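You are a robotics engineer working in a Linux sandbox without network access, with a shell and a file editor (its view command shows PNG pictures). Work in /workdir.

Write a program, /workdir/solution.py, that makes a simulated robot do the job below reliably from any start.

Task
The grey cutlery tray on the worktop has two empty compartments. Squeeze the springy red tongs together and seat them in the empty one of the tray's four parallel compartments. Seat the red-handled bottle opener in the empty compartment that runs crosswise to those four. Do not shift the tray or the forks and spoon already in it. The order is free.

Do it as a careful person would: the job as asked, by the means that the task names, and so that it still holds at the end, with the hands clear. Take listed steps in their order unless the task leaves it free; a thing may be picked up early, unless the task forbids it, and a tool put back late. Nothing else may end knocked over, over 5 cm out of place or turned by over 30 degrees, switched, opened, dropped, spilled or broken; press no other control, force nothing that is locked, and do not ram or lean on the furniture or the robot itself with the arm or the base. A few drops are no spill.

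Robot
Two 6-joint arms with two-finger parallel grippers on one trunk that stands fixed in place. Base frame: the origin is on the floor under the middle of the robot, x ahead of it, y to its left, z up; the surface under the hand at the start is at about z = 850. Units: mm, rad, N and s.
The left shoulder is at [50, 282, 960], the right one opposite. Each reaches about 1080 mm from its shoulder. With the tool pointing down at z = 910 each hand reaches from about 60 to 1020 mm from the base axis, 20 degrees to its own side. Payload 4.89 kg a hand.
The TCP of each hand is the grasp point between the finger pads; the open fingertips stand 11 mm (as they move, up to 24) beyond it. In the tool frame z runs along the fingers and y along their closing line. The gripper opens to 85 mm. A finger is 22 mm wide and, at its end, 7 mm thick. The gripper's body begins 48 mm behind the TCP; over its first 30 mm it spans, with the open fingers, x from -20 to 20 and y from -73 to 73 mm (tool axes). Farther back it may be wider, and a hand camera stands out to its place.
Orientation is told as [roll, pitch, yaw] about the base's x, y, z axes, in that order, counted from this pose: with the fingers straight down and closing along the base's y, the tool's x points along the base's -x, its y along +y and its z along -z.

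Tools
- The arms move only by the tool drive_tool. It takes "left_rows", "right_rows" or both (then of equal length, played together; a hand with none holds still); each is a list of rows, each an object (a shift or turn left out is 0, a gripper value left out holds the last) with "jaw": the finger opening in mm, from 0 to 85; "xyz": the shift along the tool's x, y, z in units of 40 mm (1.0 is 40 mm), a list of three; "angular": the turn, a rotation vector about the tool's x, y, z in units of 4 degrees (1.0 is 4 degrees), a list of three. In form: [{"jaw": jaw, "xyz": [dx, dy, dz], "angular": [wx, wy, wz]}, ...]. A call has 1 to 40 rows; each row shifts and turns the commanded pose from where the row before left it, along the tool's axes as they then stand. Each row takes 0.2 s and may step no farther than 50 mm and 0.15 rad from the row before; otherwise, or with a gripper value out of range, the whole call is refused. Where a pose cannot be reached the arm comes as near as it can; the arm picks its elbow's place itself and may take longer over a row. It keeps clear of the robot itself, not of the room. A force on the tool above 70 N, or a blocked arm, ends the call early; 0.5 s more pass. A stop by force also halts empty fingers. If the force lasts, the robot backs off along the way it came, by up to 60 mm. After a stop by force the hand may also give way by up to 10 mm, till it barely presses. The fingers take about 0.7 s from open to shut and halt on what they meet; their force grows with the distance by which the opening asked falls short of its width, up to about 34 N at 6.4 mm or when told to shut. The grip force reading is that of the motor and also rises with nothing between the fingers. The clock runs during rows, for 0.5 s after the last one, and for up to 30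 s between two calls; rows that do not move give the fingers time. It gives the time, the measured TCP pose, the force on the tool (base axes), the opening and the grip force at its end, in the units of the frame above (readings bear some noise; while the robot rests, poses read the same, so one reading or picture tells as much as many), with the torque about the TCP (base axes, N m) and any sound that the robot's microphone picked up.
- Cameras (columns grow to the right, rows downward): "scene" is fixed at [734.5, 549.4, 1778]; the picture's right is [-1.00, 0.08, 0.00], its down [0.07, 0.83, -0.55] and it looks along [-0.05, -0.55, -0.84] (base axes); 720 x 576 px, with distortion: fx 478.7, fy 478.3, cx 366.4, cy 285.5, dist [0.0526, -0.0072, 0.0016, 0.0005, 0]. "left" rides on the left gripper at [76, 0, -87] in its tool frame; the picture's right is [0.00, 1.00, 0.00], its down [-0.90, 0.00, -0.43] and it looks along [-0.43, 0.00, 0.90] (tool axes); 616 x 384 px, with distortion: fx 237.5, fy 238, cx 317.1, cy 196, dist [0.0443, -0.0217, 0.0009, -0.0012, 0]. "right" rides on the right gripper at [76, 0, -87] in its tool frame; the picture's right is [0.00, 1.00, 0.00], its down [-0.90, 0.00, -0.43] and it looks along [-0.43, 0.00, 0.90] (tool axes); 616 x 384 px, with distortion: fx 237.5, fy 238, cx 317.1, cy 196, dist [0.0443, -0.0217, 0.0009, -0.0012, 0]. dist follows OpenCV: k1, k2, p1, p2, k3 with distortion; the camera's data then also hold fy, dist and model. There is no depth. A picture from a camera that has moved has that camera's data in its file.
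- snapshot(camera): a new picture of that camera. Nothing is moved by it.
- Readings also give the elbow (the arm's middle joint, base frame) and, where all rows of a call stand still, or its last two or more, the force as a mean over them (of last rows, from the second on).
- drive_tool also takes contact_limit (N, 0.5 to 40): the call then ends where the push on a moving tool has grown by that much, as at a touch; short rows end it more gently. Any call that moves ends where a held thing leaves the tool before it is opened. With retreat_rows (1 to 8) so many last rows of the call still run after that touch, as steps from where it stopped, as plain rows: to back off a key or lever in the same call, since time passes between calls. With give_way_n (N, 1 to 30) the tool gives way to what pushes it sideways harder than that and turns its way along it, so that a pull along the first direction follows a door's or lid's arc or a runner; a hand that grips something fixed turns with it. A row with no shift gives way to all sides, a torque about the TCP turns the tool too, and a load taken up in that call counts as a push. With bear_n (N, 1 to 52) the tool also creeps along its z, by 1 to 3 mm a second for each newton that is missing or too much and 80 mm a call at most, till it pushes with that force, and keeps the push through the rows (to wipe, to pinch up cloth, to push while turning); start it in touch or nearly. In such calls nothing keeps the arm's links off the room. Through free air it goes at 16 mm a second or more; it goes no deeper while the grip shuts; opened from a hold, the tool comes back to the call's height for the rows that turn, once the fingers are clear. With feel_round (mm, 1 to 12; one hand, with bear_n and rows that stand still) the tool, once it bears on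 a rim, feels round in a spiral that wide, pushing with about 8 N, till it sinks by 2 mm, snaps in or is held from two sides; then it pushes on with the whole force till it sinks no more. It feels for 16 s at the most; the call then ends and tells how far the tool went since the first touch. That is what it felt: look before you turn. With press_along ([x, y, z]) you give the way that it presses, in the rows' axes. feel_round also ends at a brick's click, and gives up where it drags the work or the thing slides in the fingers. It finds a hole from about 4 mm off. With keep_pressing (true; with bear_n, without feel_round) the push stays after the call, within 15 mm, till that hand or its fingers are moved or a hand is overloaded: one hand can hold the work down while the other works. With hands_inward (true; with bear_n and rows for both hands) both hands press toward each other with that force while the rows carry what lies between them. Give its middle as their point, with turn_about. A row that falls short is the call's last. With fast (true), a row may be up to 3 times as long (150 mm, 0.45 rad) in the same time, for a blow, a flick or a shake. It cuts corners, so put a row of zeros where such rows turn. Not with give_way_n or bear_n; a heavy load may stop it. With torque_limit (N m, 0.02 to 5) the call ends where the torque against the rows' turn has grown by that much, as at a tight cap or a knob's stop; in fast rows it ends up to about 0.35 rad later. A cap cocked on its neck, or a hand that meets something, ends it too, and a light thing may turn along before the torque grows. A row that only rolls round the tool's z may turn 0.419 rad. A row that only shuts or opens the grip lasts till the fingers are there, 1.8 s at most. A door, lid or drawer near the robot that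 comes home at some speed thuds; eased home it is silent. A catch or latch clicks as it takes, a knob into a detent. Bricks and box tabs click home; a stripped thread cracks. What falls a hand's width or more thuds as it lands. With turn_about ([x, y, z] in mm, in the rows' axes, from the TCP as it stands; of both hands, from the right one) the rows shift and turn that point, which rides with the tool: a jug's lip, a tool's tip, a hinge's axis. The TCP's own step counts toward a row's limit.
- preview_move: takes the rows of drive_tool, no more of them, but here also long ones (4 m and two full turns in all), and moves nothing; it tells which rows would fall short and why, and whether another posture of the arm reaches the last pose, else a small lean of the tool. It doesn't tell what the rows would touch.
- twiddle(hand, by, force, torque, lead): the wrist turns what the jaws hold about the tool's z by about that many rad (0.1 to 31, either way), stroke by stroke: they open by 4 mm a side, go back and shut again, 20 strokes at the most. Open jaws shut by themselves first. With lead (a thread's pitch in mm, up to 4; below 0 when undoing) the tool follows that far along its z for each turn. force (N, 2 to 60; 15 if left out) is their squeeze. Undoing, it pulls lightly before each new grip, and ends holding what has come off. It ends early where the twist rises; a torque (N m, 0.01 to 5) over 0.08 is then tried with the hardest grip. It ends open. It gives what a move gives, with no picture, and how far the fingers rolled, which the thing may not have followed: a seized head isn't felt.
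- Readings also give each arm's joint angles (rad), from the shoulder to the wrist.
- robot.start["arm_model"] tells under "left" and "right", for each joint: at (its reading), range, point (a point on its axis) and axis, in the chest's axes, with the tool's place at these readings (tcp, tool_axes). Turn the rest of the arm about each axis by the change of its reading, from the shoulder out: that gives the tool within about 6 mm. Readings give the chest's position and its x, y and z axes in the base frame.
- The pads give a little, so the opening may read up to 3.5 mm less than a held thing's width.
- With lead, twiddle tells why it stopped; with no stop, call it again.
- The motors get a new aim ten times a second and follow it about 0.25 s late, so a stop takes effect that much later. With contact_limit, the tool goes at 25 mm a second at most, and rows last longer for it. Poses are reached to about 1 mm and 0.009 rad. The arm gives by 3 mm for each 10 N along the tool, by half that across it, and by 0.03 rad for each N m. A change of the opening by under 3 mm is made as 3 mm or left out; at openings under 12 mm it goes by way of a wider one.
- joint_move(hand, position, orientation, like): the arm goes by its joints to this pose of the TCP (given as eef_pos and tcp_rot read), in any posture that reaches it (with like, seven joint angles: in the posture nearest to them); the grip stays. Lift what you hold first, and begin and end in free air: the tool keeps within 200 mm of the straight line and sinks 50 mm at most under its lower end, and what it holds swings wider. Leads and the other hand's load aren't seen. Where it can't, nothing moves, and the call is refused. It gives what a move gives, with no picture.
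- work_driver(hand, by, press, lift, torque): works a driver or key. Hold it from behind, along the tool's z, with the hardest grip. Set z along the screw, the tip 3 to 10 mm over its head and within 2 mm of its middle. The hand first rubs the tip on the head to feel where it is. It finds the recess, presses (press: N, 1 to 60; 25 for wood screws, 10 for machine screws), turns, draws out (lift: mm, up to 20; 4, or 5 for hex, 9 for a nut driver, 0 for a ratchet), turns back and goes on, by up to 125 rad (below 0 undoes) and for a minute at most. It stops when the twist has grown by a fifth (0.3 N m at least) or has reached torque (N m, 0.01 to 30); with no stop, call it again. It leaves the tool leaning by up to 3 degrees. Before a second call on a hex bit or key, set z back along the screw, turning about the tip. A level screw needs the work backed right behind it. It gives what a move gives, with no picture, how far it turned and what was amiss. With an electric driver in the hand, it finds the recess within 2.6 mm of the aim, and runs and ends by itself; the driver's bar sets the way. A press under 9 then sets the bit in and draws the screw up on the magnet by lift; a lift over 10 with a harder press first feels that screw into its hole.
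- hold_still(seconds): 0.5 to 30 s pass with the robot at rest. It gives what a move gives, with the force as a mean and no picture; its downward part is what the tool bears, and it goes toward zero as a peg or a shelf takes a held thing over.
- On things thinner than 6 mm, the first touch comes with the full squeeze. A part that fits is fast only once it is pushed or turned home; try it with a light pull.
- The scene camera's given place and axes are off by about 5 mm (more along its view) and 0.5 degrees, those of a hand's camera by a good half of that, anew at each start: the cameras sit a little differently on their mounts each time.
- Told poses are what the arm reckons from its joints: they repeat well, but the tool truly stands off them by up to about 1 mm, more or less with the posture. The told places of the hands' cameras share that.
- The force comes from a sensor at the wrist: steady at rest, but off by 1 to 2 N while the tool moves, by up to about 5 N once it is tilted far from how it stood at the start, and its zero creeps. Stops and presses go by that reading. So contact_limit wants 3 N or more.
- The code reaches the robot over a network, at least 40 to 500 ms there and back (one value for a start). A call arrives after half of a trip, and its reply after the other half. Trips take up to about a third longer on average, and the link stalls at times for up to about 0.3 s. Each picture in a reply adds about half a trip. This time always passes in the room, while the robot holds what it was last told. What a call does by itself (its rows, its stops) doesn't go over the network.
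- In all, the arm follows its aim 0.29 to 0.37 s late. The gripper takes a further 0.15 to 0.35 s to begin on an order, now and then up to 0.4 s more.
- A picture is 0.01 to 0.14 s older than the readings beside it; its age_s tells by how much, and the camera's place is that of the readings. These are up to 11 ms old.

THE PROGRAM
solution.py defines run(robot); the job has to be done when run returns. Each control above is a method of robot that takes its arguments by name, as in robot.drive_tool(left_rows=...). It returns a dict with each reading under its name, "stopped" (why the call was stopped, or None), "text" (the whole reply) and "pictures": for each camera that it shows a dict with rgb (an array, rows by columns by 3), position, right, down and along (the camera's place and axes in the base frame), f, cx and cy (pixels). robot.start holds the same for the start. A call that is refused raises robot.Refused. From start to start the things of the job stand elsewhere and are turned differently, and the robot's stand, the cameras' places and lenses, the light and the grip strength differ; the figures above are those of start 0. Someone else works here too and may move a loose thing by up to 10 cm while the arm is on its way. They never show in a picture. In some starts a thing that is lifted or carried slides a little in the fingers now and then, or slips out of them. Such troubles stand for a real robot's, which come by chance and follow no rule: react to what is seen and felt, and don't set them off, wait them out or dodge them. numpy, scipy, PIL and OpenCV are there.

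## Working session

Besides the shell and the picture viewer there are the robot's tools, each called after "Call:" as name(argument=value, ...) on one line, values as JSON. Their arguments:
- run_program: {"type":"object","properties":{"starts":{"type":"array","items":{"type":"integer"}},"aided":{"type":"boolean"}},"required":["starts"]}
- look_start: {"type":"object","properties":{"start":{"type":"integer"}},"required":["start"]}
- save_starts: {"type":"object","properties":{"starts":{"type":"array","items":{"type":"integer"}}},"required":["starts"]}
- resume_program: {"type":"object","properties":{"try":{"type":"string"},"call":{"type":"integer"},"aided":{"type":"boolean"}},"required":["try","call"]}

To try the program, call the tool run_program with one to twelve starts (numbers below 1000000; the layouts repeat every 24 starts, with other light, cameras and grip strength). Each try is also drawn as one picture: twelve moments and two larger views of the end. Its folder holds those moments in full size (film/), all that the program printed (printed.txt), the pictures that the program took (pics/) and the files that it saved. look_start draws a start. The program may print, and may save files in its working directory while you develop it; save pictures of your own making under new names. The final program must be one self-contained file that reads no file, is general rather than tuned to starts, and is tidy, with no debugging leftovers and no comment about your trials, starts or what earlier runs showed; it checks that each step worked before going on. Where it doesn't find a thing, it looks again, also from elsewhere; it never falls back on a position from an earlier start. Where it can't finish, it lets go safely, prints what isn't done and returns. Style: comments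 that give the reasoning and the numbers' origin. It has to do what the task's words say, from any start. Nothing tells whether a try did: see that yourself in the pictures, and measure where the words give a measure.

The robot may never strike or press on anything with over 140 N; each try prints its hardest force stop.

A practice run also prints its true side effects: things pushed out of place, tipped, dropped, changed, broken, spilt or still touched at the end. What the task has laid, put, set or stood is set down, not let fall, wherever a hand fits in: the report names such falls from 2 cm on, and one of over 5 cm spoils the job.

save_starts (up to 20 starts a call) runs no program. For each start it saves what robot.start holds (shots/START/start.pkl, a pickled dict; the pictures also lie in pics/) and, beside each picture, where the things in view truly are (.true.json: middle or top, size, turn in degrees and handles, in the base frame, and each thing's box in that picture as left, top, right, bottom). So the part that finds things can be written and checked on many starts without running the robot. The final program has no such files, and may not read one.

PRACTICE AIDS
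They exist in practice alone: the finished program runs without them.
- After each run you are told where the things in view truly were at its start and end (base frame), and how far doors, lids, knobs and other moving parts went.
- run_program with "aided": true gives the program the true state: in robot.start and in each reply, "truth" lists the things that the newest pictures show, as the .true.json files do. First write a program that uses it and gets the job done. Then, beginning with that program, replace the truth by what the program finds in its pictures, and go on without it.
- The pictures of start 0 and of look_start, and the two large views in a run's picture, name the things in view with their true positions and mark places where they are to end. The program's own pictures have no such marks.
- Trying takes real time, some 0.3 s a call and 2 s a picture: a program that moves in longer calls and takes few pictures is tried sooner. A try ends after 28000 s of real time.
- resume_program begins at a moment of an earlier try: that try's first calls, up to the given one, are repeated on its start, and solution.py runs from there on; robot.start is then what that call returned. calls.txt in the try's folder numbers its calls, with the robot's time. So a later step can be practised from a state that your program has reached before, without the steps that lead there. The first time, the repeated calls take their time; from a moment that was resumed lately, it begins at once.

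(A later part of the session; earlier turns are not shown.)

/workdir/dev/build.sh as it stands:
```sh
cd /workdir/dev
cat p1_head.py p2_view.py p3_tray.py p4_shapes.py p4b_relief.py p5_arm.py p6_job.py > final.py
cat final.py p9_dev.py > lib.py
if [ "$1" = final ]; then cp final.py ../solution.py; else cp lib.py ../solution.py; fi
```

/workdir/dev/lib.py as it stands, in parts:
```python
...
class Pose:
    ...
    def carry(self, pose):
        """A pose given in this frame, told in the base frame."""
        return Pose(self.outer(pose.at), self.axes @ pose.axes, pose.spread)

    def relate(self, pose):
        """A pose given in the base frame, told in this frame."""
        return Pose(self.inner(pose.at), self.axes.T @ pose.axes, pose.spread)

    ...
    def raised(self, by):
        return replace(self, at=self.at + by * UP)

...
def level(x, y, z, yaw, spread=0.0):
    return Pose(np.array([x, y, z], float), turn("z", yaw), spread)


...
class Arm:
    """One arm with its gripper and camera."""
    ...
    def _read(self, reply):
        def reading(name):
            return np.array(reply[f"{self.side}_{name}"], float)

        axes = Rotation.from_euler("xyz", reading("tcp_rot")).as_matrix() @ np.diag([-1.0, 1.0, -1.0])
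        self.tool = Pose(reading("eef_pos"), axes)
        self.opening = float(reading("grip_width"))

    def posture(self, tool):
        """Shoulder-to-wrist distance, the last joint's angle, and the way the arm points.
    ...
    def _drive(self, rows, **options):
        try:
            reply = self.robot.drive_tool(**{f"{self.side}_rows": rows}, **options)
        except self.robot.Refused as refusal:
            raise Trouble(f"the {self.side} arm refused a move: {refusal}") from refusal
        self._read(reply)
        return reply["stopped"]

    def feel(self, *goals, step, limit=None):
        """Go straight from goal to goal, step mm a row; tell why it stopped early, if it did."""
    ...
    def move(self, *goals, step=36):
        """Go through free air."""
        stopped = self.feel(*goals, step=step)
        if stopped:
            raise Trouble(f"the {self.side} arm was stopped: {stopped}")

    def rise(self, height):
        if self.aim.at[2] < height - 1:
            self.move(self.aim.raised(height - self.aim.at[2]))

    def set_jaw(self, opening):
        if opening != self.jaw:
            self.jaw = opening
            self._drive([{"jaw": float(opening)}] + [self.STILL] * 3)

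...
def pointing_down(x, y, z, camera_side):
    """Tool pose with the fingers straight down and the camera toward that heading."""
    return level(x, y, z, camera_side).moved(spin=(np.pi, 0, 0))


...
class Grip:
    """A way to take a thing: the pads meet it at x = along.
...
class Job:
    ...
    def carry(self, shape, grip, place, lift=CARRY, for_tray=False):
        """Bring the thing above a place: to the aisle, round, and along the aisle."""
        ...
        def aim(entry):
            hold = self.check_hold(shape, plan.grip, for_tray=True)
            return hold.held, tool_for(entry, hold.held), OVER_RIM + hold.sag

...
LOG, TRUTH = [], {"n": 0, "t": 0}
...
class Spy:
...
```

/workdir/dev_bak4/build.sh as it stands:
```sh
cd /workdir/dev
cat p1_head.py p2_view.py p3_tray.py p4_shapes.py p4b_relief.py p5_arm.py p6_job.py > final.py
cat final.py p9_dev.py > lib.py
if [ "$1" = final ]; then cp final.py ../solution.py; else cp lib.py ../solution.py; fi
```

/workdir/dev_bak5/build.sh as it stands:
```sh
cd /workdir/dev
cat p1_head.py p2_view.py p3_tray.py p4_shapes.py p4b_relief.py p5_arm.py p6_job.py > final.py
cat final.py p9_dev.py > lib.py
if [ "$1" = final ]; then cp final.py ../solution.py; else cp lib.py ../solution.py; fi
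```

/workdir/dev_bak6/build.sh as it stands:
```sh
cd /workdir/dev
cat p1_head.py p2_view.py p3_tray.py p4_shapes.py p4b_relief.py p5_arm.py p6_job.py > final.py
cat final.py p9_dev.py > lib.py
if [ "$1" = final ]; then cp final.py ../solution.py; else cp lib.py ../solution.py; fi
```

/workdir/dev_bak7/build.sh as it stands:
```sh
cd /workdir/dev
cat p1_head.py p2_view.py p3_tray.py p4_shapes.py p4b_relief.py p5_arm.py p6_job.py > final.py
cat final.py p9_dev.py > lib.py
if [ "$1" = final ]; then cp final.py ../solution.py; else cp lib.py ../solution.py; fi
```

```bash
cd /workdir/dev; cat > r8.py <<'E'

def run(robot):
    robot = Spy(robot)
    L, R = Arm(robot, "left"), Arm(robot, "right")
    def truth():
        t = [t for t in robot.snapshot(camera="left")["truth"] if t["name"] == "bottle opener"][0]
        return t, level(*t["centre"][:2], 861.5, np.radians(t["yaw"]))
    g = Grip(Opener, -25.0, 0, np.pi, 0, 0, 7)
    t = TRUTH["bottle opener"]; pose = level(*t["centre"][:2], 861.5, np.radians(t["yaw"]))
    L.set_jaw(45)
    for _ in range(2):
        L.move(pose.carry(g.tool).raised(120)); robot.hold_still(seconds=2)
        t, pose = truth()
    L.feel(pose.carry(g.tool), step=5, limit=6); L.set_jaw(0); L.rise(1100)
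    L.move(pointing_down(535, 60, 1100, np.pi)); print(truth()[0], L.opening)
    for x, y, z in ((680, -10, 1083.6), (680, 30, 1083.6), (680, 45, 1083.6), (680, 45, 1060), (680, 45, 1105)):
        try:
            if y < 0:
                R._read(robot.joint_move(hand="right", position=[x, y - 60, z], orientation=[np.pi / 2, 0, 0])); R.aim = R.tool
            s = R.aim.relate(replace(R.aim, at=np.array([x, y, z])))
            print(R._drive([{"xyz": (s.at / 400).tolist()}] * 10 + [R.STILL] * 2), R.tool.at); R.aim = R.tool
            robot.snapshot(camera="right")
        except Exception as e:
            print(e)
    L.move(pose.carry(g.tool).raised(220), pose.carry(g.tool).raised(2)); L.set_jaw(45); L.rise(1050)
E
cat lib.py r8.py > ../solution.py
```

```text
(no output)
```

Call:
run_program(starts=[13], aided=true)

```text
start 13: the program ran to its end; ended at 51 s after 26 calls; force stops 0; side effects: none; picture: runs/045_start13/film.png
truly, at the start (base frame, mm): tongs middle [514.0, -355.0, 865.0], turned 150.0 degrees; cutlery tray top [550.0, -194.0, 854.0], turned -88.0 degrees; bottle opener middle [574.0, 288.0, 862.0], turned 10.0 degrees; cutlery tray top [717.0, -85.0, 854.0], turned -88.0 degrees; tumbler middle [715.0, -390.0, 896.0], turned -90.0 degrees; fork middle [529.0, 23.0, 865.0], turned 2.0 degrees; fork middle [552.0, -4.0, 865.0], turned 2.0 degrees; fork middle [562.0, -44.0, 865.0], turned 2.0 degrees; spoon middle [535.0, -126.0, 863.0], turned 4.0 degrees; fork middle [527.0, -73.0, 865.0], turned 2.0 degrees; cutlery tray middle [579.0, -91.0, 875.0], turned -88.0 degrees; cereal bowl middle [760.0, 220.0, 884.0], turned -90.0 degrees; toaster cancel button middle [825.0, -390.0, 888.0], slid to -0.0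 (shut 0.0, open 2.0); mug middle [725.0, -560.0, 897.0], turned -110.0 degrees; toaster browning dial middle [821.0, -450.0, 888.0], turned to 100.0 degrees (shut 0.0, open 250.0); toaster lever middle [931.0, -420.0, 976.0], slid to -0.0 (shut 0.0, open 76.0)
truly, at the end (base frame, mm): tongs middle [514.0, -355.0, 865.0], turned 150.0 degrees; cutlery tray top [550.0, -194.0, 854.0], turned -88.0 degrees; bottle opener middle [573.0, 288.0, 862.0], turned 10.0 degrees; cutlery tray top [717.0, -85.0, 854.0], turned -88.0 degrees; fork middle [552.0, -4.0, 865.0], turned 2.0 degrees; sponge middle [730.0, 380.0, 866.0]; fork middle [562.0, -44.0, 865.0], turned 2.0 degrees; fork middle [529.0, 23.0, 865.0], turned 2.0 degrees; cereal bowl middle [760.0, 220.0, 884.0], turned -90.0 degrees; cutlery tray middle [579.0, -91.0, 875.0], turned -88.0 degrees; fork middle [527.0, -73.0, 865.0], turned 2.0 degrees; spoon middle [535.0, -126.0, 863.0], turned 4.0 degrees; dish brush middle [885.0, 240.0, 870.0], turned -87.0 degrees; sink plug middle [860.0, 430.0, 863.0], turned -90.0 degrees; teapot lid middle [1040.0, -64.0, 979.0], turned -82.0 degrees; teaspoon middle [975.0, 170.0, 857.0], turned -86.0 degrees
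truly, parts that move: toaster cancel button slides from 0 (shut) to 2 (open) mm: -0 at the start, -0 to -0 on the way, -0 at the end; toaster browning dial turns from 0 (shut) to 250 (open) degrees: 100 at the start, 100 to 100 on the way, 100 at the end; toaster lever slides from 0 (shut) to 76 (open) mm: -0 at the start, -0 to -0 on the way, -0 at the end
{'name': 'bottle opener', 'centre': [559.0, 59.0, 1083.0], 'size': [140.0, 41.0, 23.0], 'yaw': 1.0, 'tilt': 0, 'foot_top_z': [1071.0, 1095.0], 'handles': [[528.0, 60.0, 1083.0]]} 22.4
None [ 680.7  -10.5 1083.2]
None [ 679.    30.7 1083.7]
None [ 679.5   44.7 1084.3]
None [ 680.8   45.2 1059.9]
None [ 680.2   44.9 1104.1]
```

```bash
cd /workdir/dev; sh build.sh final; cd /workdir/runs/045_start13/pics; ls *right.png; python3 - <<'E'
import cv2,numpy as np,glob
fs=sorted(glob.glob("*right.png"))[1:]
r=[cv2.resize(cv2.rotate(cv2.imread(f),cv2.ROTATE_90_COUNTERCLOCKWISE)[208:408,:],None,fx=2.5,fy=2.5,interpolation=cv2.INTER_CUBIC) for f in fs[2:]]
cv2.imwrite("/workdir/dev/m0.png",np.vstack(r))
E
```

```text
000_right.png
019_right.png
021_right.png
024_right.png
026_right.png
029_right.png
```

View /workdir/dev/m0.png

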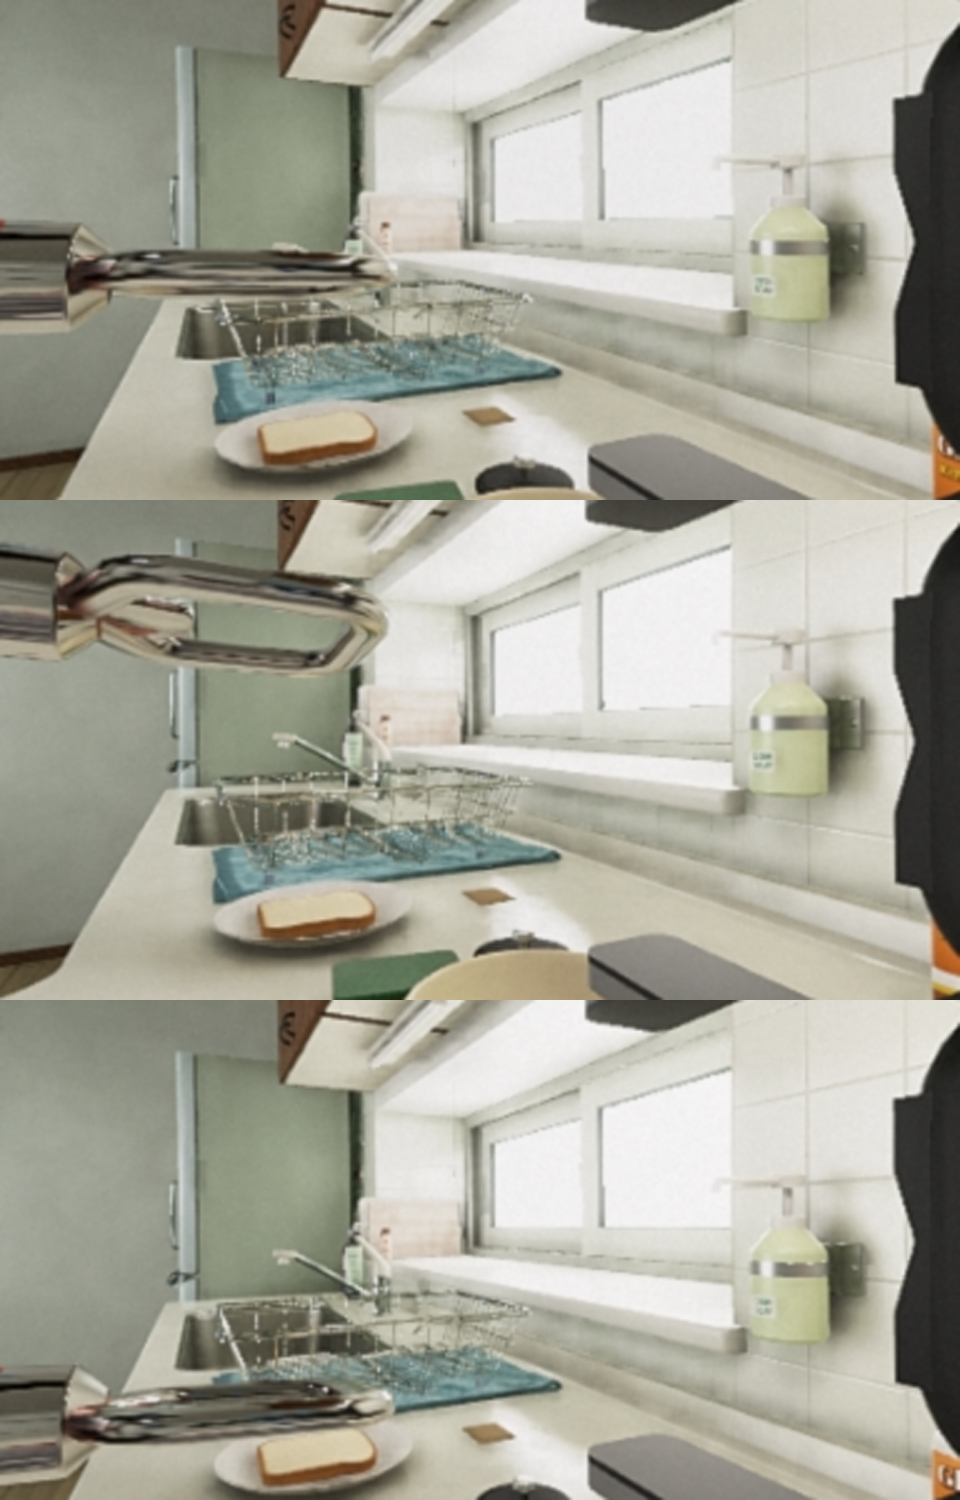

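```bash
cd /workdir/dev; cmp ../solution.py ../runs/044_start159/solution.py && echo same-as-044
```

```text
same-as-044
```

Call:
run_program(starts=[160,161,162,163,164,165,166,167,168,169,170,171], aided=false)

```text
start 160: the program ran to its end; ended at 247 s after 87 calls; force stops 0; side effects: none; picture: runs/046_start160/film.png
truly, at the start (base frame, mm): tongs middle [615.0, -236.0, 865.0], turned 0.0 degrees; cutlery tray top [677.0, -122.0, 854.0], turned -90.0 degrees; bottle opener middle [562.0, 213.0, 862.0], turned 161.0 degrees; cutlery tray top [848.0, -20.0, 854.0], turned -90.0 degrees; fork middle [665.0, 96.0, 865.0], turned 0.0 degrees; cereal bowl middle [760.0, 270.0, 884.0], turned -90.0 degrees; tumbler middle [715.0, -340.0, 896.0], turned -90.0 degrees; fork middle [687.0, 68.0, 865.0], turned 0.0 degrees; fork middle [659.0, 0.0, 865.0], turned 0.0 degrees; fork middle [695.0, 28.0, 865.0], turned 0.0 degrees; spoon middle [665.0, -53.0, 863.0], turned 2.0 degrees; sponge middle [730.0, 430.0, 866.0]; cutlery tray middle [710.0, -20.0, 875.0], turned -90.0 degrees; toaster cancel button middle [825.0, -340.0, 888.0], slid to -0.0 (shut 0.0, open 2.0); mug middle [725.0, -510.0, 897.0], turned -110.0 degrees; toaster browning dial middle [821.0, -400.0, 888.0], turned to 100.0 degrees (shut 0.0, open 250.0)
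truly, at the end (base frame, mm): tongs middle [679.0, -110.0, 869.0], turned -1.0 degrees; cutlery tray top [679.0, -122.0, 854.0], turned -90.0 degrees; bottle opener middle [847.0, -18.0, 866.0], turned -89.0 degrees; cutlery tray top [849.0, -19.0, 854.0], turned -90.0 degrees; mug middle [725.0, -510.0, 897.0], turned -110.0 degrees; sponge middle [730.0, 430.0, 866.0]; tumbler middle [715.0, -340.0, 896.0], turned -90.0 degrees; mug middle [730.0, -690.0, 897.0], turned -75.0 degrees; toaster browning dial middle [821.0, -400.0, 888.0], turned to 100.0 degrees (shut 0.0, open 250.0); cereal bowl middle [760.0, 270.0, 884.0], turned -90.0 degrees; toaster cancel button middle [825.0, -340.0, 888.0], slid to -0.0 (shut 0.0, open 2.0)
truly, parts that move: toaster cancel button slides from 0 (shut) to 2 (open) mm: -0 at the start, -0 to -0 on the way, -0 at the end; toaster browning dial turns from 0 (shut) to 250 (open) degrees: 100 at the start, 100 to 100 on the way, 100 at the end; toaster lever slides from 0 (shut) to 76 (open) mm: -0 at the start, -0 to -0 on the way, -0 at the end; top right drawer slides from 0 (shut) to 400 (open) mm: 0 at the start, 0 to 0 on the way, 0 at the end; dial turns from 0 (shut) to 355 (open) degrees: 0 at the start, 0 to 0 on the way, 0 at the end
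tongs: seated
bottle opener: seated

start 161: the program ran to its end; ended at 289 s after 106 calls; force stops 0; side effects: none; picture: runs/046_start161/film.png
truly, at the start (base frame, mm): tongs middle [553.0, -311.0, 865.0], turned -58.0 degrees; cutlery tray top [727.0, -72.0, 854.0], turned -90.0 degrees; bottle opener middle [534.0, 376.0, 862.0], turned -62.0 degrees; cutlery tray top [898.0, 30.0, 854.0], turned -90.0 degrees; fork middle [715.0, 146.0, 865.0], turned 0.0 degrees; tumbler middle [765.0, -290.0, 896.0], turned -90.0 degrees; fork middle [737.0, 118.0, 865.0], turned 0.0 degrees; fork middle [709.0, 50.0, 865.0], turned 0.0 degrees; fork middle [745.0, 78.0, 865.0], turned 0.0 degrees; cereal bowl middle [810.0, 320.0, 884.0], turned -90.0 degrees; cutlery tray middle [760.0, 30.0, 875.0], turned -90.0 degrees; spoon middle [715.0, -3.0, 863.0], turned 2.0 degrees
truly, at the end (base frame, mm): tongs middle [729.0, -59.0, 869.0], turned -1.0 degrees; cutlery tray top [729.0, -71.0, 854.0], turned -90.0 degrees; bottle opener middle [902.0, 57.0, 866.0], turned -90.0 degrees; cutlery tray top [900.0, 31.0, 854.0], turned -90.0 degrees; mug middle [775.0, -460.0, 897.0], turned -110.0 degrees; sponge middle [780.0, 480.0, 866.0]; mug middle [780.0, -640.0, 897.0], turned -75.0 degrees; tumbler middle [765.0, -290.0, 896.0], turned -90.0 degrees; cereal bowl middle [810.0, 320.0, 884.0], turned -90.0 degrees; slice of bread middle [759.0, 710.0, 863.0]
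truly, parts that move: toaster cancel button slides from 0 (shut) to 2 (open) mm: -0 at the start, -0 to -0 on the way, -0 at the end; toaster browning dial turns from 0 (shut) to 250 (open) degrees: 100 at the start, 100 to 100 on the way, 100 at the end; top right drawer slides from 0 (shut) to 400 (open) mm: 0 at the start, 0 to 0 on the way, 0 at the end; toaster lever slides from 0 (shut) to 76 (open) mm: -0 at the start, -0 to -0 on the way, -0 at the end; top left drawer slides from 0 (shut) to 400 (open) mm: 0 at the start, 0 to 0 on the way, 0 at the end
Looking again: the tongs no longer lay where seen.
tongs: seated
bottle opener: seated

start 162: the program ran to its end; ended at 230 s after 88 calls; force stops 0; side effects: none; picture: runs/046_start162/film.png
truly, at the start (base frame, mm): tongs middle [461.0, -390.0, 865.0], turned 65.0 degrees; cutlery tray top [677.0, -172.0, 854.0], turned -90.0 degrees; bottle opener middle [538.0, 317.0, 862.0], turned 22.0 degrees; cutlery tray top [848.0, -70.0, 854.0], turned -90.0 degrees; fork middle [665.0, 46.0, 865.0], turned 0.0 degrees; fork middle [687.0, 18.0, 865.0], turned 0.0 degrees; cereal bowl middle [760.0, 220.0, 884.0], turned -90.0 degrees; fork middle [659.0, -50.0, 865.0], turned 0.0 degrees; fork middle [695.0, -22.0, 865.0], turned 0.0 degrees; tumbler middle [715.0, -390.0, 896.0], turned -90.0 degrees; cutlery tray middle [710.0, -70.0, 875.0], turned -90.0 degrees; spoon middle [665.0, -103.0, 863.0], turned 2.0 degrees; sponge middle [730.0, 380.0, 866.0]; toaster cancel button middle [825.0, -390.0, 888.0], slid to -0.0 (shut 0.0, open 2.0); dish brush middle [885.0, 240.0, 870.0], turned -87.0 degrees
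truly, at the end (base frame, mm): tongs middle [678.0, -182.0, 869.0], turned 177.0 degrees; cutlery tray top [678.0, -172.0, 854.0], turned -90.0 degrees; bottle opener middle [850.0, -73.0, 866.0], turned -90.0 degrees; cutlery tray top [849.0, -70.0, 854.0], turned -90.0 degrees; tumbler middle [715.0, -390.0, 896.0], turned -90.0 degrees; mug middle [725.0, -560.0, 897.0], turned -110.0 degrees; sponge middle [730.0, 380.0, 866.0]; slice of bread middle [709.0, 610.0, 863.0]; side plate middle [710.0, 610.0, 860.0], turned -90.0 degrees; toaster browning dial middle [821.0, -450.0, 888.0], turned to 100.0 degrees (shut 0.0, open 250.0); toaster cancel button middle [825.0, -390.0, 888.0], slid to -0.0 (shut 0.0, open 2.0); mug middle [730.0, -740.0, 897.0], turned -75.0 degrees; cereal bowl middle [760.0, 220.0, 884.0], turned -90.0 degrees
truly, parts that move: toaster cancel button slides from 0 (shut) to 2 (open) mm: -0 at the start, -0 to -0 on the way, -0 at the end; toaster browning dial turns from 0 (shut) to 250 (open) degrees: 100 at the start, 100 to 100 on the way, 100 at the end; toaster lever slides from 0 (shut) to 76 (open) mm: -0 at the start, -0 to -0 on the way, -0 at the end; dial turns from 0 (shut) to 355 (open) degrees: 0 at the start, 0 to 0 on the way, 0 at the end
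tongs: seated
bottle opener: seated

start 163: the program ran to its end; ended at 224 s after 87 calls; force stops 0; side effects: none; picture: runs/046_start163/film.png
truly, at the start (base frame, mm): tongs middle [588.0, -366.0, 865.0], turned 67.0 degrees; cutlery tray top [791.0, 102.0, 854.0], turned 99.0 degrees; bottle opener middle [511.0, 294.0, 862.0], turned -62.0 degrees; cutlery tray top [639.0, -27.0, 854.0], turned 99.0 degrees; cereal bowl middle [810.0, 320.0, 884.0], turned -90.0 degrees; tumbler middle [765.0, -290.0, 896.0], turned -90.0 degrees; spoon middle [814.0, 36.0, 863.0], turned -169.0 degrees; cutlery tray middle [775.0, -4.0, 875.0], turned 99.0 degrees; sponge middle [780.0, 480.0, 866.0]; fork middle [798.0, -49.0, 865.0], turned -171.0 degrees; fork middle [829.0, -15.0, 865.0], turned -171.0 degrees; mug middle [775.0, -460.0, 897.0], turned -110.0 degrees
truly, at the end (base frame, mm): tongs middle [790.0, 112.0, 869.0], turned 6.0 degrees; cutlery tray top [791.0, 102.0, 854.0], turned 99.0 degrees; bottle opener middle [640.0, -28.0, 866.0], turned -81.0 degrees; cutlery tray top [639.0, -27.0, 854.0], turned 99.0 degrees; mug middle [775.0, -460.0, 897.0], turned -110.0 degrees; sponge middle [780.0, 480.0, 866.0]; mug middle [780.0, -640.0, 897.0], turned -75.0 degrees; tumbler middle [765.0, -290.0, 896.0], turned -90.0 degrees; cereal bowl middle [810.0, 320.0, 884.0], turned -90.0 degrees; slice of bread middle [759.0, 710.0, 863.0]
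truly, parts that move: toaster cancel button slides from 0 (shut) to 2 (open) mm: -0 at the start, -0 to -0 on the way, -0 at the end; toaster lever slides from 0 (shut) to 76 (open) mm: -0 at the start, -0 to -0 on the way, -0 at the end; toaster browning dial turns from 0 (shut) to 250 (open) degrees: 100 at the start, 100 to 100 on the way, 100 at the end; kettle switch turns from 0 (shut) to 14 (open) degrees: 0 at the start, 0 to 0 on the way, 0 at the end; top right drawer slides from 0 (shut) to 400 (open) mm: 0 at the start, 0 to 0 on the way, 0 at the end; top left drawer slides from 0 (shut) to 400 (open) mm: 0 at the start, 0 to 0 on the way, 0 at the end
tongs: seated
bottle opener: seated

start 164: the program ran to its end; ended at 304 s after 118 calls; force stops 0; side effects: bottle opener tipped; picture: runs/046_start164/film.png
truly, at the start (base frame, mm): tongs middle [513.0, -477.0, 865.0], turned 93.0 degrees; cutlery tray top [570.0, -136.0, 854.0], turned -87.0 degrees; bottle opener middle [625.0, 295.0, 862.0], turned -98.0 degrees; cutlery tray top [736.0, -27.0, 854.0], turned -87.0 degrees; fork middle [548.0, 81.0, 865.0], turned 3.0 degrees; fork middle [571.0, 54.0, 865.0], turned 3.0 degrees; fork middle [581.0, 14.0, 865.0], turned 3.0 degrees; fork middle [546.0, -15.0, 865.0], turned 3.0 degrees; cereal bowl middle [760.0, 220.0, 884.0], turned -90.0 degrees; cutlery tray middle [598.0, -33.0, 875.0], turned -87.0 degrees; tumbler middle [715.0, -390.0, 896.0], turned -90.0 degrees; spoon middle [555.0, -68.0, 863.0], turned 5.0 degrees; sponge middle [730.0, 380.0, 866.0]; toaster cancel button middle [825.0, -390.0, 888.0], slid to -0.0 (shut 0.0, open 2.0); mug middle [725.0, -560.0, 897.0], turned -110.0 degrees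; dish brush middle [885.0, 240.0, 870.0], turned -87.0 degrees
truly, at the end (base frame, mm): tongs middle [572.0, -146.0, 870.0], turned 180.0 degrees; cutlery tray top [571.0, -136.0, 854.0], turned -87.0 degrees; bottle opener middle [738.0, -22.0, 861.0], turned -87.0 degrees; cutlery tray top [737.0, -27.0, 854.0], turned -87.0 degrees; tumbler middle [715.0, -390.0, 896.0], turned -90.0 degrees; mug middle [725.0, -560.0, 897.0], turned -110.0 degrees; sponge middle [730.0, 380.0, 866.0]; slice of bread middle [709.0, 610.0, 863.0]; side plate middle [710.0, 610.0, 860.0], turned -90.0 degrees; toaster browning dial middle [822.0, -450.0, 888.0], turned to 100.0 degrees (shut 0.0, open 250.0); toaster cancel button middle [825.0, -390.0, 888.0], slid to -0.0 (shut 0.0, open 2.0); mug middle [730.0, -740.0, 897.0], turned -75.0 degrees; cereal bowl middle [760.0, 220.0, 884.0], turned -90.0 degrees
truly, parts that move: toaster cancel button slides from 0 (shut) to 2 (open) mm: -0 at the start, -0 to -0 on the way, -0 at the end; toaster browning dial turns from 0 (shut) to 250 (open) degrees: 100 at the start, 100 to 100 on the way, 100 at the end; toaster lever slides from 0 (shut) to 76 (open) mm: -0 at the start, -0 to -0 on the way, -0 at the end; kettle switch turns from 0 (shut) to 14 (open) degrees: 0 at the start, 0 to 0 on the way, 0 at the end
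Looking again: the right arm was stopped: stopped in row 4 (right hand): the held thing left the tool; the commanded pose is now the measured one.
Looking again: the left arm was stopped: stopped in row 6 (left hand): the held thing left the tool; the commanded pose is now the measured one.
tongs: seated
bottle opener: seated

start 165: the program ran to its end; ended at 233 s after 85 calls; force stops 0; side effects: none; picture: runs/046_start165/film.png
truly, at the start (base frame, mm): tongs middle [516.0, -286.0, 865.0], turned 119.0 degrees; cutlery tray top [587.0, 149.0, 854.0], turned 87.0 degrees; bottle opener middle [416.0, 445.0, 862.0], turned 101.0 degrees; cutlery tray top [411.0, 55.0, 854.0], turned 87.0 degrees; tumbler middle [665.0, -290.0, 896.0], turned -90.0 degrees; sponge middle [680.0, 480.0, 866.0]; cereal bowl middle [710.0, 320.0, 884.0], turned -90.0 degrees; fork middle [588.0, -69.0, 865.0], turned 177.0 degrees; fork middle [568.0, -40.0, 865.0], turned 177.0 degrees; toaster cancel button middle [775.0, -290.0, 888.0], slid to -0.0 (shut 0.0, open 2.0); fork middle [562.0, 0.0, 865.0], turned 177.0 degrees; toaster browning dial middle [771.0, -350.0, 888.0], turned to 100.0 degrees (shut 0.0, open 250.0); fork middle [599.0, 27.0, 865.0], turned 177.0 degrees; cutlery tray middle [549.0, 49.0, 875.0], turned 87.0 degrees; toaster lever middle [881.0, -320.0, 976.0], slid to -0.0 (shut 0.0, open 76.0); mug middle [675.0, -460.0, 897.0], turned -110.0 degrees
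truly, at the end (base frame, mm): tongs middle [587.0, 138.0, 869.0], turned 176.0 degrees; cutlery tray top [587.0, 149.0, 854.0], turned 87.0 degrees; bottle opener middle [413.0, 59.0, 866.0], turned 88.0 degrees; cutlery tray top [411.0, 55.0, 854.0], turned 87.0 degrees; mug middle [675.0, -460.0, 897.0], turned -110.0 degrees; sponge middle [680.0, 480.0, 866.0]; mug middle [680.0, -640.0, 897.0], turned -75.0 degrees; tumbler middle [665.0, -290.0, 896.0], turned -90.0 degrees; cereal bowl middle [710.0, 320.0, 884.0], turned -90.0 degrees; slice of bread middle [659.0, 710.0, 863.0]; side plate middle [660.0, 710.0, 860.0], turned -90.0 degrees; sink plug middle [810.0, 530.0, 863.0], turned -90.0 degrees
truly, parts that move: toaster cancel button slides from 0 (shut) to 2 (open) mm: -0 at the start, -0 to -0 on the way, -0 at the end; toaster browning dial turns from 0 (shut) to 250 (open) degrees: 100 at the start, 100 to 100 on the way, 100 at the end; toaster lever slides from 0 (shut) to 76 (open) mm: -0 at the start, -0 to -0 on the way, -0 at the end; top right drawer slides from 0 (shut) to 400 (open) mm: 0 at the start, 0 to 0 on the way, 0 at the end; top left drawer slides from 0 (shut) to 400 (open) mm: 0 at the start, 0 to 0 on the way, 0 at the end; kettle switch turns from 0 (shut) to 14 (open) degrees: 0 at the start, 0 to 0 on the way, 0 at the end
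tongs: seated
bottle opener: seated

start 166: the program ran to its end; ended at 312 s after 122 calls; force stops 0; side effects: none; picture: runs/046_start166/film.png
truly, at the start (base frame, mm): tongs middle [606.0, -523.0, 865.0], turned -94.0 degrees; cutlery tray top [685.0, -28.0, 854.0], turned 54.0 degrees; bottle opener middle [598.0, 273.0, 862.0], turned -95.0 degrees; cutlery tray top [487.0, -12.0, 854.0], turned 54.0 degrees; tumbler middle [715.0, -390.0, 896.0], turned -90.0 degrees; mug middle [725.0, -560.0, 897.0], turned -110.0 degrees; toaster browning dial middle [821.0, -450.0, 888.0], turned to 100.0 degrees (shut 0.0, open 250.0); toaster cancel button middle [825.0, -390.0, 888.0], slid to -0.0 (shut 0.0, open 2.0); toaster lever middle [931.0, -420.0, 976.0], slid to -0.0 (shut 0.0, open 76.0); toaster middle [962.0, -420.0, 945.0], turned -90.0 degrees; fork middle [568.0, -213.0, 865.0], turned 144.0 degrees; mug middle [730.0, -740.0, 897.0], turned -75.0 degrees; cereal bowl middle [760.0, 220.0, 884.0], turned -90.0 degrees; fork middle [566.0, -177.0, 865.0], turned 144.0 degrees; kettle lid middle [960.0, -676.0, 1065.0], turned to -0.0 degrees (shut 0.0, open 82.0); fork middle [629.0, -138.0, 865.0], turned 144.0 degrees
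truly, at the end (base frame, mm): tongs middle [689.0, -20.0, 869.0], turned -38.0 degrees; cutlery tray top [683.0, -28.0, 854.0], turned 55.0 degrees; bottle opener middle [485.0, -11.0, 865.0], turned -126.0 degrees; cutlery tray top [485.0, -12.0, 854.0], turned 55.0 degrees; tumbler middle [715.0, -390.0, 896.0], turned -90.0 degrees; mug middle [725.0, -560.0, 897.0], turned -110.0 degrees; sponge middle [730.0, 380.0, 866.0]; slice of bread middle [709.0, 610.0, 863.0]; side plate middle [710.0, 610.0, 860.0], turned -90.0 degrees; fork middle [567.0, -212.0, 865.0], turned 145.0 degrees; fork middle [565.0, -177.0, 865.0], turned 145.0 degrees; toaster browning dial middle [821.0, -450.0, 888.0], turned to 100.0 degrees (shut 0.0, open 250.0); toaster cancel button middle [825.0, -390.0, 888.0], slid to -0.0 (shut 0.0, open 2.0); mug middle [730.0, -740.0, 897.0], turned -75.0 degrees; fork middle [582.0, -139.0, 865.0], turned 145.0 degrees; cereal bowl middle [760.0, 220.0, 884.0], turned -90.0 degrees
truly, parts that move: toaster browning dial turns from 0 (shut) to 250 (open) degrees: 100 at the start, 100 to 100 on the way, 100 at the end; toaster cancel button slides from 0 (shut) to 2 (open) mm: -0 at the start, -0 to -0 on the way, -0 at the end; toaster lever slides from 0 (shut) to 76 (open) mm: -0 at the start, -0 to -0 on the way, -0 at the end; kettle lid turns from 0 (shut) to 82 (open) degrees: -0 at the start, -0 to -0 on the way, -0 at the end
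Looking again: the tongs no longer lay where seen.
Looking again: the left arm was stopped: stopped in row 5 (left hand): the held thing left the tool; the commanded pose is now the measured one.
tongs: seated
bottle opener: seated

start 167: the program ran to its end; ended at 300 s after 104 calls; force stops 0; side effects: none; picture: runs/046_start167/film.png
truly, at the start (base frame, mm): tongs middle [486.0, -425.0, 865.0], turned 96.0 degrees; cutlery tray top [561.0, 133.0, 854.0], turned 85.0 degrees; bottle opener middle [406.0, 399.0, 862.0], turned 66.0 degrees; cutlery tray top [382.0, 47.0, 854.0], turned 85.0 degrees; fork middle [553.0, -86.0, 865.0], turned 175.0 degrees; fork middle [534.0, -56.0, 865.0], turned 175.0 degrees; tumbler middle [665.0, -290.0, 896.0], turned -90.0 degrees; fork middle [530.0, -15.0, 865.0], turned 175.0 degrees; cereal bowl middle [710.0, 320.0, 884.0], turned -90.0 degrees; fork middle [568.0, 9.0, 865.0], turned 175.0 degrees; cutlery tray middle [519.0, 34.0, 875.0], turned 85.0 degrees; sponge middle [680.0, 480.0, 866.0]; spoon middle [567.0, 63.0, 863.0], turned 177.0 degrees; toaster cancel button middle [775.0, -290.0, 888.0], slid to -0.0 (shut 0.0, open 2.0); mug middle [675.0, -460.0, 897.0], turned -110.0 degrees; toaster lever middle [881.0, -320.0, 976.0], slid to -0.0 (shut 0.0, open 76.0)
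truly, at the end (base frame, mm): tongs middle [561.0, 121.0, 872.0], turned 174.0 degrees; cutlery tray top [561.0, 133.0, 854.0], turned 85.0 degrees; bottle opener middle [382.0, 49.0, 866.0], turned 85.0 degrees; cutlery tray top [381.0, 47.0, 854.0], turned 85.0 degrees; mug middle [675.0, -460.0, 897.0], turned -110.0 degrees; sponge middle [680.0, 480.0, 866.0]; mug middle [680.0, -640.0, 897.0], turned -75.0 degrees; tumbler middle [665.0, -290.0, 896.0], turned -90.0 degrees; cereal bowl middle [710.0, 320.0, 884.0], turned -90.0 degrees; toaster browning dial middle [772.0, -350.0, 888.0], turned to 100.0 degrees (shut 0.0, open 250.0); slice of bread middle [659.0, 710.0, 863.0]; side plate middle [660.0, 710.0, 860.0], turned -90.0 degrees; sink plug middle [810.0, 530.0, 863.0], turned -90.0 degrees; kettle switch middle [813.0, -627.0, 888.0], turned to 0.0 degrees (shut 0.0, open 14.0); kettle lid middle [911.0, -575.0, 1065.0], turned to -0.0 degrees (shut 0.0, open 82.0)
truly, parts that move: toaster cancel button slides from 0 (shut) to 2 (open) mm: -0 at the start, -0 to -0 on the way, -0 at the end; toaster lever slides from 0 (shut) to 76 (open) mm: -0 at the start, -0 to -0 on the way, -0 at the end; kettle lid turns from 0 (shut) to 82 (open) degrees: -0 at the start, -0 to -0 on the way, -0 at the end; kettle switch turns from 0 (shut) to 14 (open) degrees: 0 at the start, 0 to 0 on the way, 0 at the end; toaster browning dial turns from 0 (shut) to 250 (open) degrees: 100 at the start, 100 to 100 on the way, 100 at the end; top right drawer slides from 0 (shut) to 400 (open) mm: 0 at the start, 0 to 0 on the way, 0 at the end; top left drawer slides from 0 (shut) to 400 (open) mm: 0 at the start, 0 to 0 on the way, 0 at the end
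Looking again: something was in the way to the tongs.
tongs: seated
bottle opener: seated

start 168: the program ran to its end; ended at 517 s after 196 calls; force stops 0; side effects: none; picture: runs/046_start168/film.png
truly, at the start (base frame, mm): tongs middle [622.0, -396.0, 865.0], turned 111.0 degrees; cutlery tray top [825.0, 62.0, 854.0], turned 79.0 degrees; bottle opener middle [625.0, 356.0, 862.0], turned -98.0 degrees; cutlery tray top [638.0, -6.0, 854.0], turned 79.0 degrees; fork middle [779.0, -123.0, 865.0], turned 169.0 degrees; fork middle [795.0, -155.0, 865.0], turned 169.0 degrees; tumbler middle [765.0, -340.0, 896.0], turned -90.0 degrees; fork middle [779.0, -82.0, 865.0], turned 169.0 degrees; cutlery tray middle [773.0, -32.0, 875.0], turned 79.0 degrees; cereal bowl middle [810.0, 270.0, 884.0], turned -90.0 degrees; fork middle [819.0, -62.0, 865.0], turned 169.0 degrees; spoon middle [823.0, -8.0, 863.0], turned 171.0 degrees
truly, at the end (base frame, mm): tongs middle [830.0, 72.0, 869.0], turned -15.0 degrees; cutlery tray top [828.0, 61.0, 854.0], turned 79.0 degrees; bottle opener middle [638.0, -7.0, 866.0], turned -101.0 degrees; cutlery tray top [640.0, -5.0, 854.0], turned 79.0 degrees; mug middle [775.0, -510.0, 897.0], turned -110.0 degrees; tumbler middle [765.0, -340.0, 896.0], turned -90.0 degrees; sponge middle [780.0, 430.0, 866.0]; slice of bread middle [759.0, 660.0, 863.0]; side plate middle [760.0, 660.0, 860.0], turned -90.0 degrees; mug middle [780.0, -690.0, 897.0], turned -75.0 degrees
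truly, parts that move: toaster cancel button slides from 0 (shut) to 2 (open) mm: -0 at the start, -0 to -0 on the way, -0 at the end; toaster browning dial turns from 0 (shut) to 250 (open) degrees: 100 at the start, 100 to 100 on the way, 100 at the end; toaster lever slides from 0 (shut) to 76 (open) mm: -0 at the start, -0 to -0 on the way, -0 at the end; kettle lid turns from 0 (shut) to 82 (open) degrees: -0 at the start, -0 to -0 on the way, -0 at the end; kettle switch turns from 0 (shut) to 14 (open) degrees: 0 at the start, 0 to 0 on the way, 0 at the end; top right drawer slides from 0 (shut) to 400 (open) mm: 0 at the start, 0 to 0 on the way, 0 at the end; top left drawer slides from 0 (shut) to 400 (open) mm: 0 at the start, 0 to 0 on the way, 0 at the end; spray bottle trigger turns from 0 (shut) to 20 (open) degrees: -0 at the start, -0 to -0 on the way, -0 at the end
Looking again: the tongs no longer lay where seen.
Looking again: the tongs kept catching on the tray.
Looking again: the left arm was stopped: stopped in row 4 (left hand): the held thing left the tool; the commanded pose is now the measured one.
Looking again: the left arm was stopped: stopped in row 10 (left hand): the held thing left the tool; the commanded pose is now the measured one.
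tongs: seated
bottle opener: seated

start 169: the program ran to its end; ended at 378 s after 129 calls; force stops 0; side effects: none; picture: runs/046_start169/film.png
truly, at the start (base frame, mm): tongs middle [698.0, -251.0, 865.0], turned 0.0 degrees; cutlery tray top [649.0, 65.0, 854.0], turned 87.0 degrees; bottle opener middle [547.0, 262.0, 862.0], turned -102.0 degrees; cutlery tray top [472.0, -27.0, 854.0], turned 87.0 degrees; fork middle [628.0, -124.0, 865.0], turned 177.0 degrees; fork middle [648.0, -154.0, 865.0], turned 177.0 degrees; fork middle [622.0, -84.0, 865.0], turned 177.0 degrees; cutlery tray middle [610.0, -35.0, 875.0], turned 87.0 degrees; fork middle [660.0, -58.0, 865.0], turned 177.0 degrees; spoon middle [657.0, -5.0, 863.0], turned 179.0 degrees; cereal bowl middle [760.0, 220.0, 884.0], turned -90.0 degrees; sponge middle [730.0, 380.0, 866.0]; tumbler middle [715.0, -390.0, 896.0], turned -90.0 degrees
truly, at the end (base frame, mm): tongs middle [649.0, 54.0, 869.0], turned 176.0 degrees; cutlery tray top [648.0, 65.0, 854.0], turned 87.0 degrees; bottle opener middle [471.0, -21.0, 865.0], turned -94.0 degrees; cutlery tray top [472.0, -27.0, 854.0], turned 87.0 degrees; tumbler middle [715.0, -390.0, 896.0], turned -90.0 degrees; mug middle [725.0, -560.0, 897.0], turned -110.0 degrees; sponge middle [730.0, 380.0, 866.0]; slice of bread middle [709.0, 610.0, 863.0]; side plate middle [710.0, 610.0, 860.0], turned -90.0 degrees; toaster browning dial middle [821.0, -450.0, 888.0], turned to 100.0 degrees (shut 0.0, open 250.0); toaster cancel button middle [825.0, -390.0, 888.0], slid to -0.0 (shut 0.0, open 2.0); mug middle [730.0, -740.0, 897.0], turned -75.0 degrees; fork middle [648.0, -154.0, 865.0], turned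 177.0 degrees; cereal bowl middle [760.0, 220.0, 884.0], turned -90.0 degrees
truly, parts that move: toaster cancel button slides from 0 (shut) to 2 (open) mm: -0 at the start, -0 to -0 on the way, -0 at the end; toaster browning dial turns from 0 (shut) to 250 (open) degrees: 100 at the start, 100 to 100 on the way, 100 at the end; toaster lever slides from 0 (shut) to 76 (open) mm: -0 at the start, -0 to -0 on the way, -0 at the end; top right drawer slides from 0 (shut) to 400 (open) mm: 0 at the start, 0 to 0 on the way, 0 at the end; dial turns from 0 (shut) to 355 (open) degrees: 0 at the start, 0 to 0 on the way, 0 at the end; top left drawer slides from 0 (shut) to 400 (open) mm: 0 at the start, 0 to 0 on the way, 0 at the end
Looking again: the tongs tipped in the fingers.
Looking again: the left arm was stopped: stopped in row 6 (left hand): the held thing left the tool; the commanded pose is now the measured one.
tongs: seated
bottle opener: seated

start 170: the program ran to its end; ended at 352 s after 134 calls; force stops 0; side effects: none; picture: runs/046_start170/film.png
truly, at the start (base frame, mm): tongs middle [453.0, -273.0, 865.0], turned -146.0 degrees; cutlery tray top [627.0, -122.0, 854.0], turned -90.0 degrees; bottle opener middle [520.0, 408.0, 862.0], turned 14.0 degrees; cutlery tray top [798.0, -20.0, 854.0], turned -90.0 degrees; cereal bowl middle [710.0, 270.0, 884.0], turned -90.0 degrees; sponge middle [680.0, 430.0, 866.0]; fork middle [615.0, 96.0, 865.0], turned 0.0 degrees; spoon middle [615.0, -53.0, 863.0], turned 2.0 degrees; fork middle [637.0, 68.0, 865.0], turned 0.0 degrees; tumbler middle [665.0, -340.0, 896.0], turned -90.0 degrees; cutlery tray middle [660.0, -20.0, 875.0], turned -90.0 degrees; dish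 brush middle [835.0, 290.0, 870.0], turned -87.0 degrees; fork middle [609.0, 0.0, 865.0], turned 0.0 degrees; fork middle [645.0, 28.0, 865.0], turned 0.0 degrees; sink plug middle [810.0, 480.0, 863.0], turned -90.0 degrees; toaster browning dial middle [772.0, -400.0, 888.0], turned to 100.0 degrees (shut 0.0, open 250.0)
truly, at the end (base frame, mm): tongs middle [628.0, -135.0, 869.0], turned 177.0 degrees; cutlery tray top [628.0, -125.0, 854.0], turned -90.0 degrees; bottle opener middle [799.0, -10.0, 866.0], turned -90.0 degrees; cutlery tray top [799.0, -23.0, 854.0], turned -90.0 degrees; mug middle [675.0, -510.0, 897.0], turned -110.0 degrees; sponge middle [680.0, 430.0, 866.0]; tumbler middle [665.0, -340.0, 896.0], turned -90.0 degrees; slice of bread middle [659.0, 660.0, 863.0]; mug middle [680.0, -690.0, 897.0], turned -75.0 degrees; side plate middle [660.0, 660.0, 860.0], turned -90.0 degrees; toaster browning dial middle [772.0, -400.0, 888.0], turned to 100.0 degrees (shut 0.0, open 250.0); cereal bowl middle [710.0, 270.0, 884.0], turned -90.0 degrees; toaster cancel button middle [775.0, -340.0, 888.0], slid to -0.0 (shut 0.0, open 2.0); sink plug middle [810.0, 480.0, 863.0], turned -90.0 degrees; toaster lever middle [881.0, -370.0, 976.0], slid to -0.0 (shut 0.0, open 76.0)
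truly, parts that move: toaster browning dial turns from 0 (shut) to 250 (open) degrees: 100 at the start, 100 to 100 on the way, 100 at the end; toaster cancel button slides from 0 (shut) to 2 (open) mm: -0 at the start, -0 to -0 on the way, -0 at the end; toaster lever slides from 0 (shut) to 76 (open) mm: -0 at the start, -0 to -0 on the way, -0 at the end; dial turns from 0 (shut) to 355 (open) degrees: 0 at the start, 0 to 0 on the way, 0 at the end; spray bottle trigger turns from 0 (shut) to 20 (open) degrees: -0 at the start, -0 to -0 on the way, -0 at the end
Looking again: the tongs slipped out.
tongs: seated
bottle opener: seated

start 171: the program ran to its end; ended at 377 s after 140 calls; force stops 0; side effects: none; picture: runs/046_start171/film.png
truly, at the start (base frame, mm): tongs middle [525.0, -363.0, 865.0], turned -16.0 degrees; cutlery tray top [613.0, 112.0, 854.0], turned 99.0 degrees; bottle opener middle [456.0, 419.0, 862.0], turned -71.0 degrees; cutlery tray top [460.0, -15.0, 854.0], turned 99.0 degrees; cereal bowl middle [760.0, 270.0, 884.0], turned -90.0 degrees; spoon middle [635.0, 45.0, 863.0], turned -169.0 degrees; fork middle [658.0, -102.0, 865.0], turned -171.0 degrees; sponge middle [730.0, 430.0, 866.0]; fork middle [632.0, -78.0, 865.0], turned -171.0 degrees; fork middle [618.0, -39.0, 865.0], turned -171.0 degrees; cutlery tray middle [596.0, 6.0, 875.0], turned 99.0 degrees; tumbler middle [715.0, -340.0, 896.0], turned -90.0 degrees; fork middle [649.0, -6.0, 865.0], turned -171.0 degrees; top left drawer middle [642.0, 328.0, 689.0], slid to 0.0 (shut 0.0, open 400.0); toaster cancel button middle [825.0, -340.0, 888.0], slid to -0.0 (shut 0.0, open 2.0)
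truly, at the end (base frame, mm): tongs middle [612.0, 121.0, 869.0], turned 6.0 degrees; cutlery tray top [613.0, 112.0, 854.0], turned 99.0 degrees; bottle opener middle [458.0, -17.0, 866.0], turned -81.0 degrees; cutlery tray top [460.0, -15.0, 854.0], turned 99.0 degrees; mug middle [725.0, -510.0, 897.0], turned -110.0 degrees; sponge middle [730.0, 430.0, 866.0]; tumbler middle [715.0, -340.0, 896.0], turned -90.0 degrees; slice of bread middle [709.0, 660.0, 863.0]; side plate middle [710.0, 660.0, 860.0], turned -90.0 degrees; mug middle [730.0, -690.0, 897.0], turned -75.0 degrees; cereal bowl middle [760.0, 270.0, 884.0], turned -90.0 degrees; toaster browning dial middle [821.0, -400.0, 888.0], turned to 100.0 degrees (shut 0.0, open 250.0); toaster cancel button middle [825.0, -340.0, 888.0], slid to -0.0 (shut 0.0, open 2.0)
truly, parts that move: top left drawer slides from 0 (shut) to 400 (open) mm: 0 at the start, 0 to 0 on the way, 0 at the end; toaster cancel button slides from 0 (shut) to 2 (open) mm: -0 at the start, -0 to -0 on the way, -0 at the end; top right drawer slides from 0 (shut) to 400 (open) mm: 0 at the start, 0 to 0 on the way, 0 at the end; toaster browning dial turns from 0 (shut) to 250 (open) degrees: 100 at the start, 100 to 100 on the way, 100 at the end; toaster lever slides from 0 (shut) to 76 (open) mm: -0 at the start, -0 to -0 on the way, -0 at the end
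Looking again: the tongs no longer lay where seen.
Looking again: the tongs tipped in the fingers.
tongs: seated
bottle opener: seated
```

```bash
cd /workdir/dev
cat > r9.py <<'E'

def run(robot):
    L = Arm(robot, "left")
    rng = np.random.default_rng(int(robot.start["pictures"]["left"]["rgb"].sum()) % 99991)
    def truth():
        t = [t for t in robot.snapshot(camera="left")["truth"] if t["name"] == "bottle opener"][0]
        return t["tilt"] > 90, level(*t["centre"][:2], 861.5, np.radians(t["yaw"])), t
    L.set_jaw(50); L.move(pointing_down(540, 330, 1100, np.pi))
    out = open("drops.txt", "w")
    try:
        for k in range(64):
            h, step = ((1020, 36), (1020, 10), (965, 36), (965, 10))[k % 4]
            before, pose, t = truth()
            if t["centre"][2] > 866 or t["centre"][2] < 850: break
            tool = min((pose.carry(Grip(Opener, -10.0, 0, c, 0, 0, 7).tool) for c in (0, np.pi)), key=lambda p: abs(L.posture(p)[1]))
            L.move(tool.raised(100), tool.raised(30)); L.feel(tool, step=10); L.set_jaw(0)
            if L.holding:
                start = pointing_down(550, 470, h, np.pi + rng.uniform(-1.5, 1.5))
                if not L.feel(L.aim.raised(h - L.aim.at[2]), start, step=36):
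                    d = (start.axes.T @ np.array([0, -step, 0]) / 40).tolist()
                    L._drive([{"xyz": d}] + [{"xyz": d, "jaw": 50.0}] * 4 + [L.STILL] * 3); L.aim = L.tool; L.jaw = 50
                    L.move(pointing_down(540, 330, 1100, np.pi))
                    print(h, step, int(before != truth()[0]), file=out, flush=True)
                    continue
            L.set_jaw(50); L.move(pointing_down(540, 330, 1100, np.pi))
    except (Trouble, IndexError) as e:
        print("ended", k, str(e)[:60])
E
cat lib.py r9.py > ../solution.py
cd ../runs; for s in 044_start155 046_start167; do sed -n 1,26p $s/calls.txt | awk '{printf "%s:%s:%s ",$1,$2,substr($4,1,1)}'; echo; ls $s/pics/*.png | xargs -n1 basename | head -16 | tr '\n' ' '; echo; done
```

```text
1:5.7:d 2:7.4:d 3:12.1:d 4:12.3:s 5:16.3:d 6:16.6:s 7:20.6:d 8:20.9:s 9:25.7:d 10:25.9:s 11:30.0:d 12:30.2:s 13:34.2:d 14:34.5:s 15:40.5:d 16:43.3:d 17:43.6:s 18:49.8:d 19:52.9:d 20:54.7:d 21:57.0:d 22:59.3:d 23:59.6:s 24:63.6:d 25:63.8:s 26:67.9:d 
000_left.png 000_right.png 000_scene.png 006_right.png 008_right.png 011_right.png 014_right.png 016_right.png 019_right.png 023_right.png 031_right.png 034_right.png 036_right.png 039_right.png 041_right.png 044_right.png 
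1:5.3:d 2:7.2:d 3:10.1:d 4:10.6:s 5:14.7:d 6:15.0:s 7:19.2:d 8:19.5:s 9:25.5:d 10:26.0:s 11:30.1:d 12:30.5:s 13:34.6:d 14:35.0:s 15:42.0:d 16:45.6:d 17:46.0:s 18:52.4:d 19:55.6:d 20:57.6:d 21:59.7:d 22:62.2:d 23:62.7:s 24:66.8:d 25:67.2:s 26:71.3:d 
000_left.png 000_right.png 000_scene.png 005_right.png 008_right.png 011_right.png 014_right.png 016_right.png 019_right.png 023_right.png 031_right.png 034_right.png 037_right.png 040_right.png 042_right.png 045_right.png xargs: basename: terminated by signal 13
xargs: basename: terminated by signal 13
```

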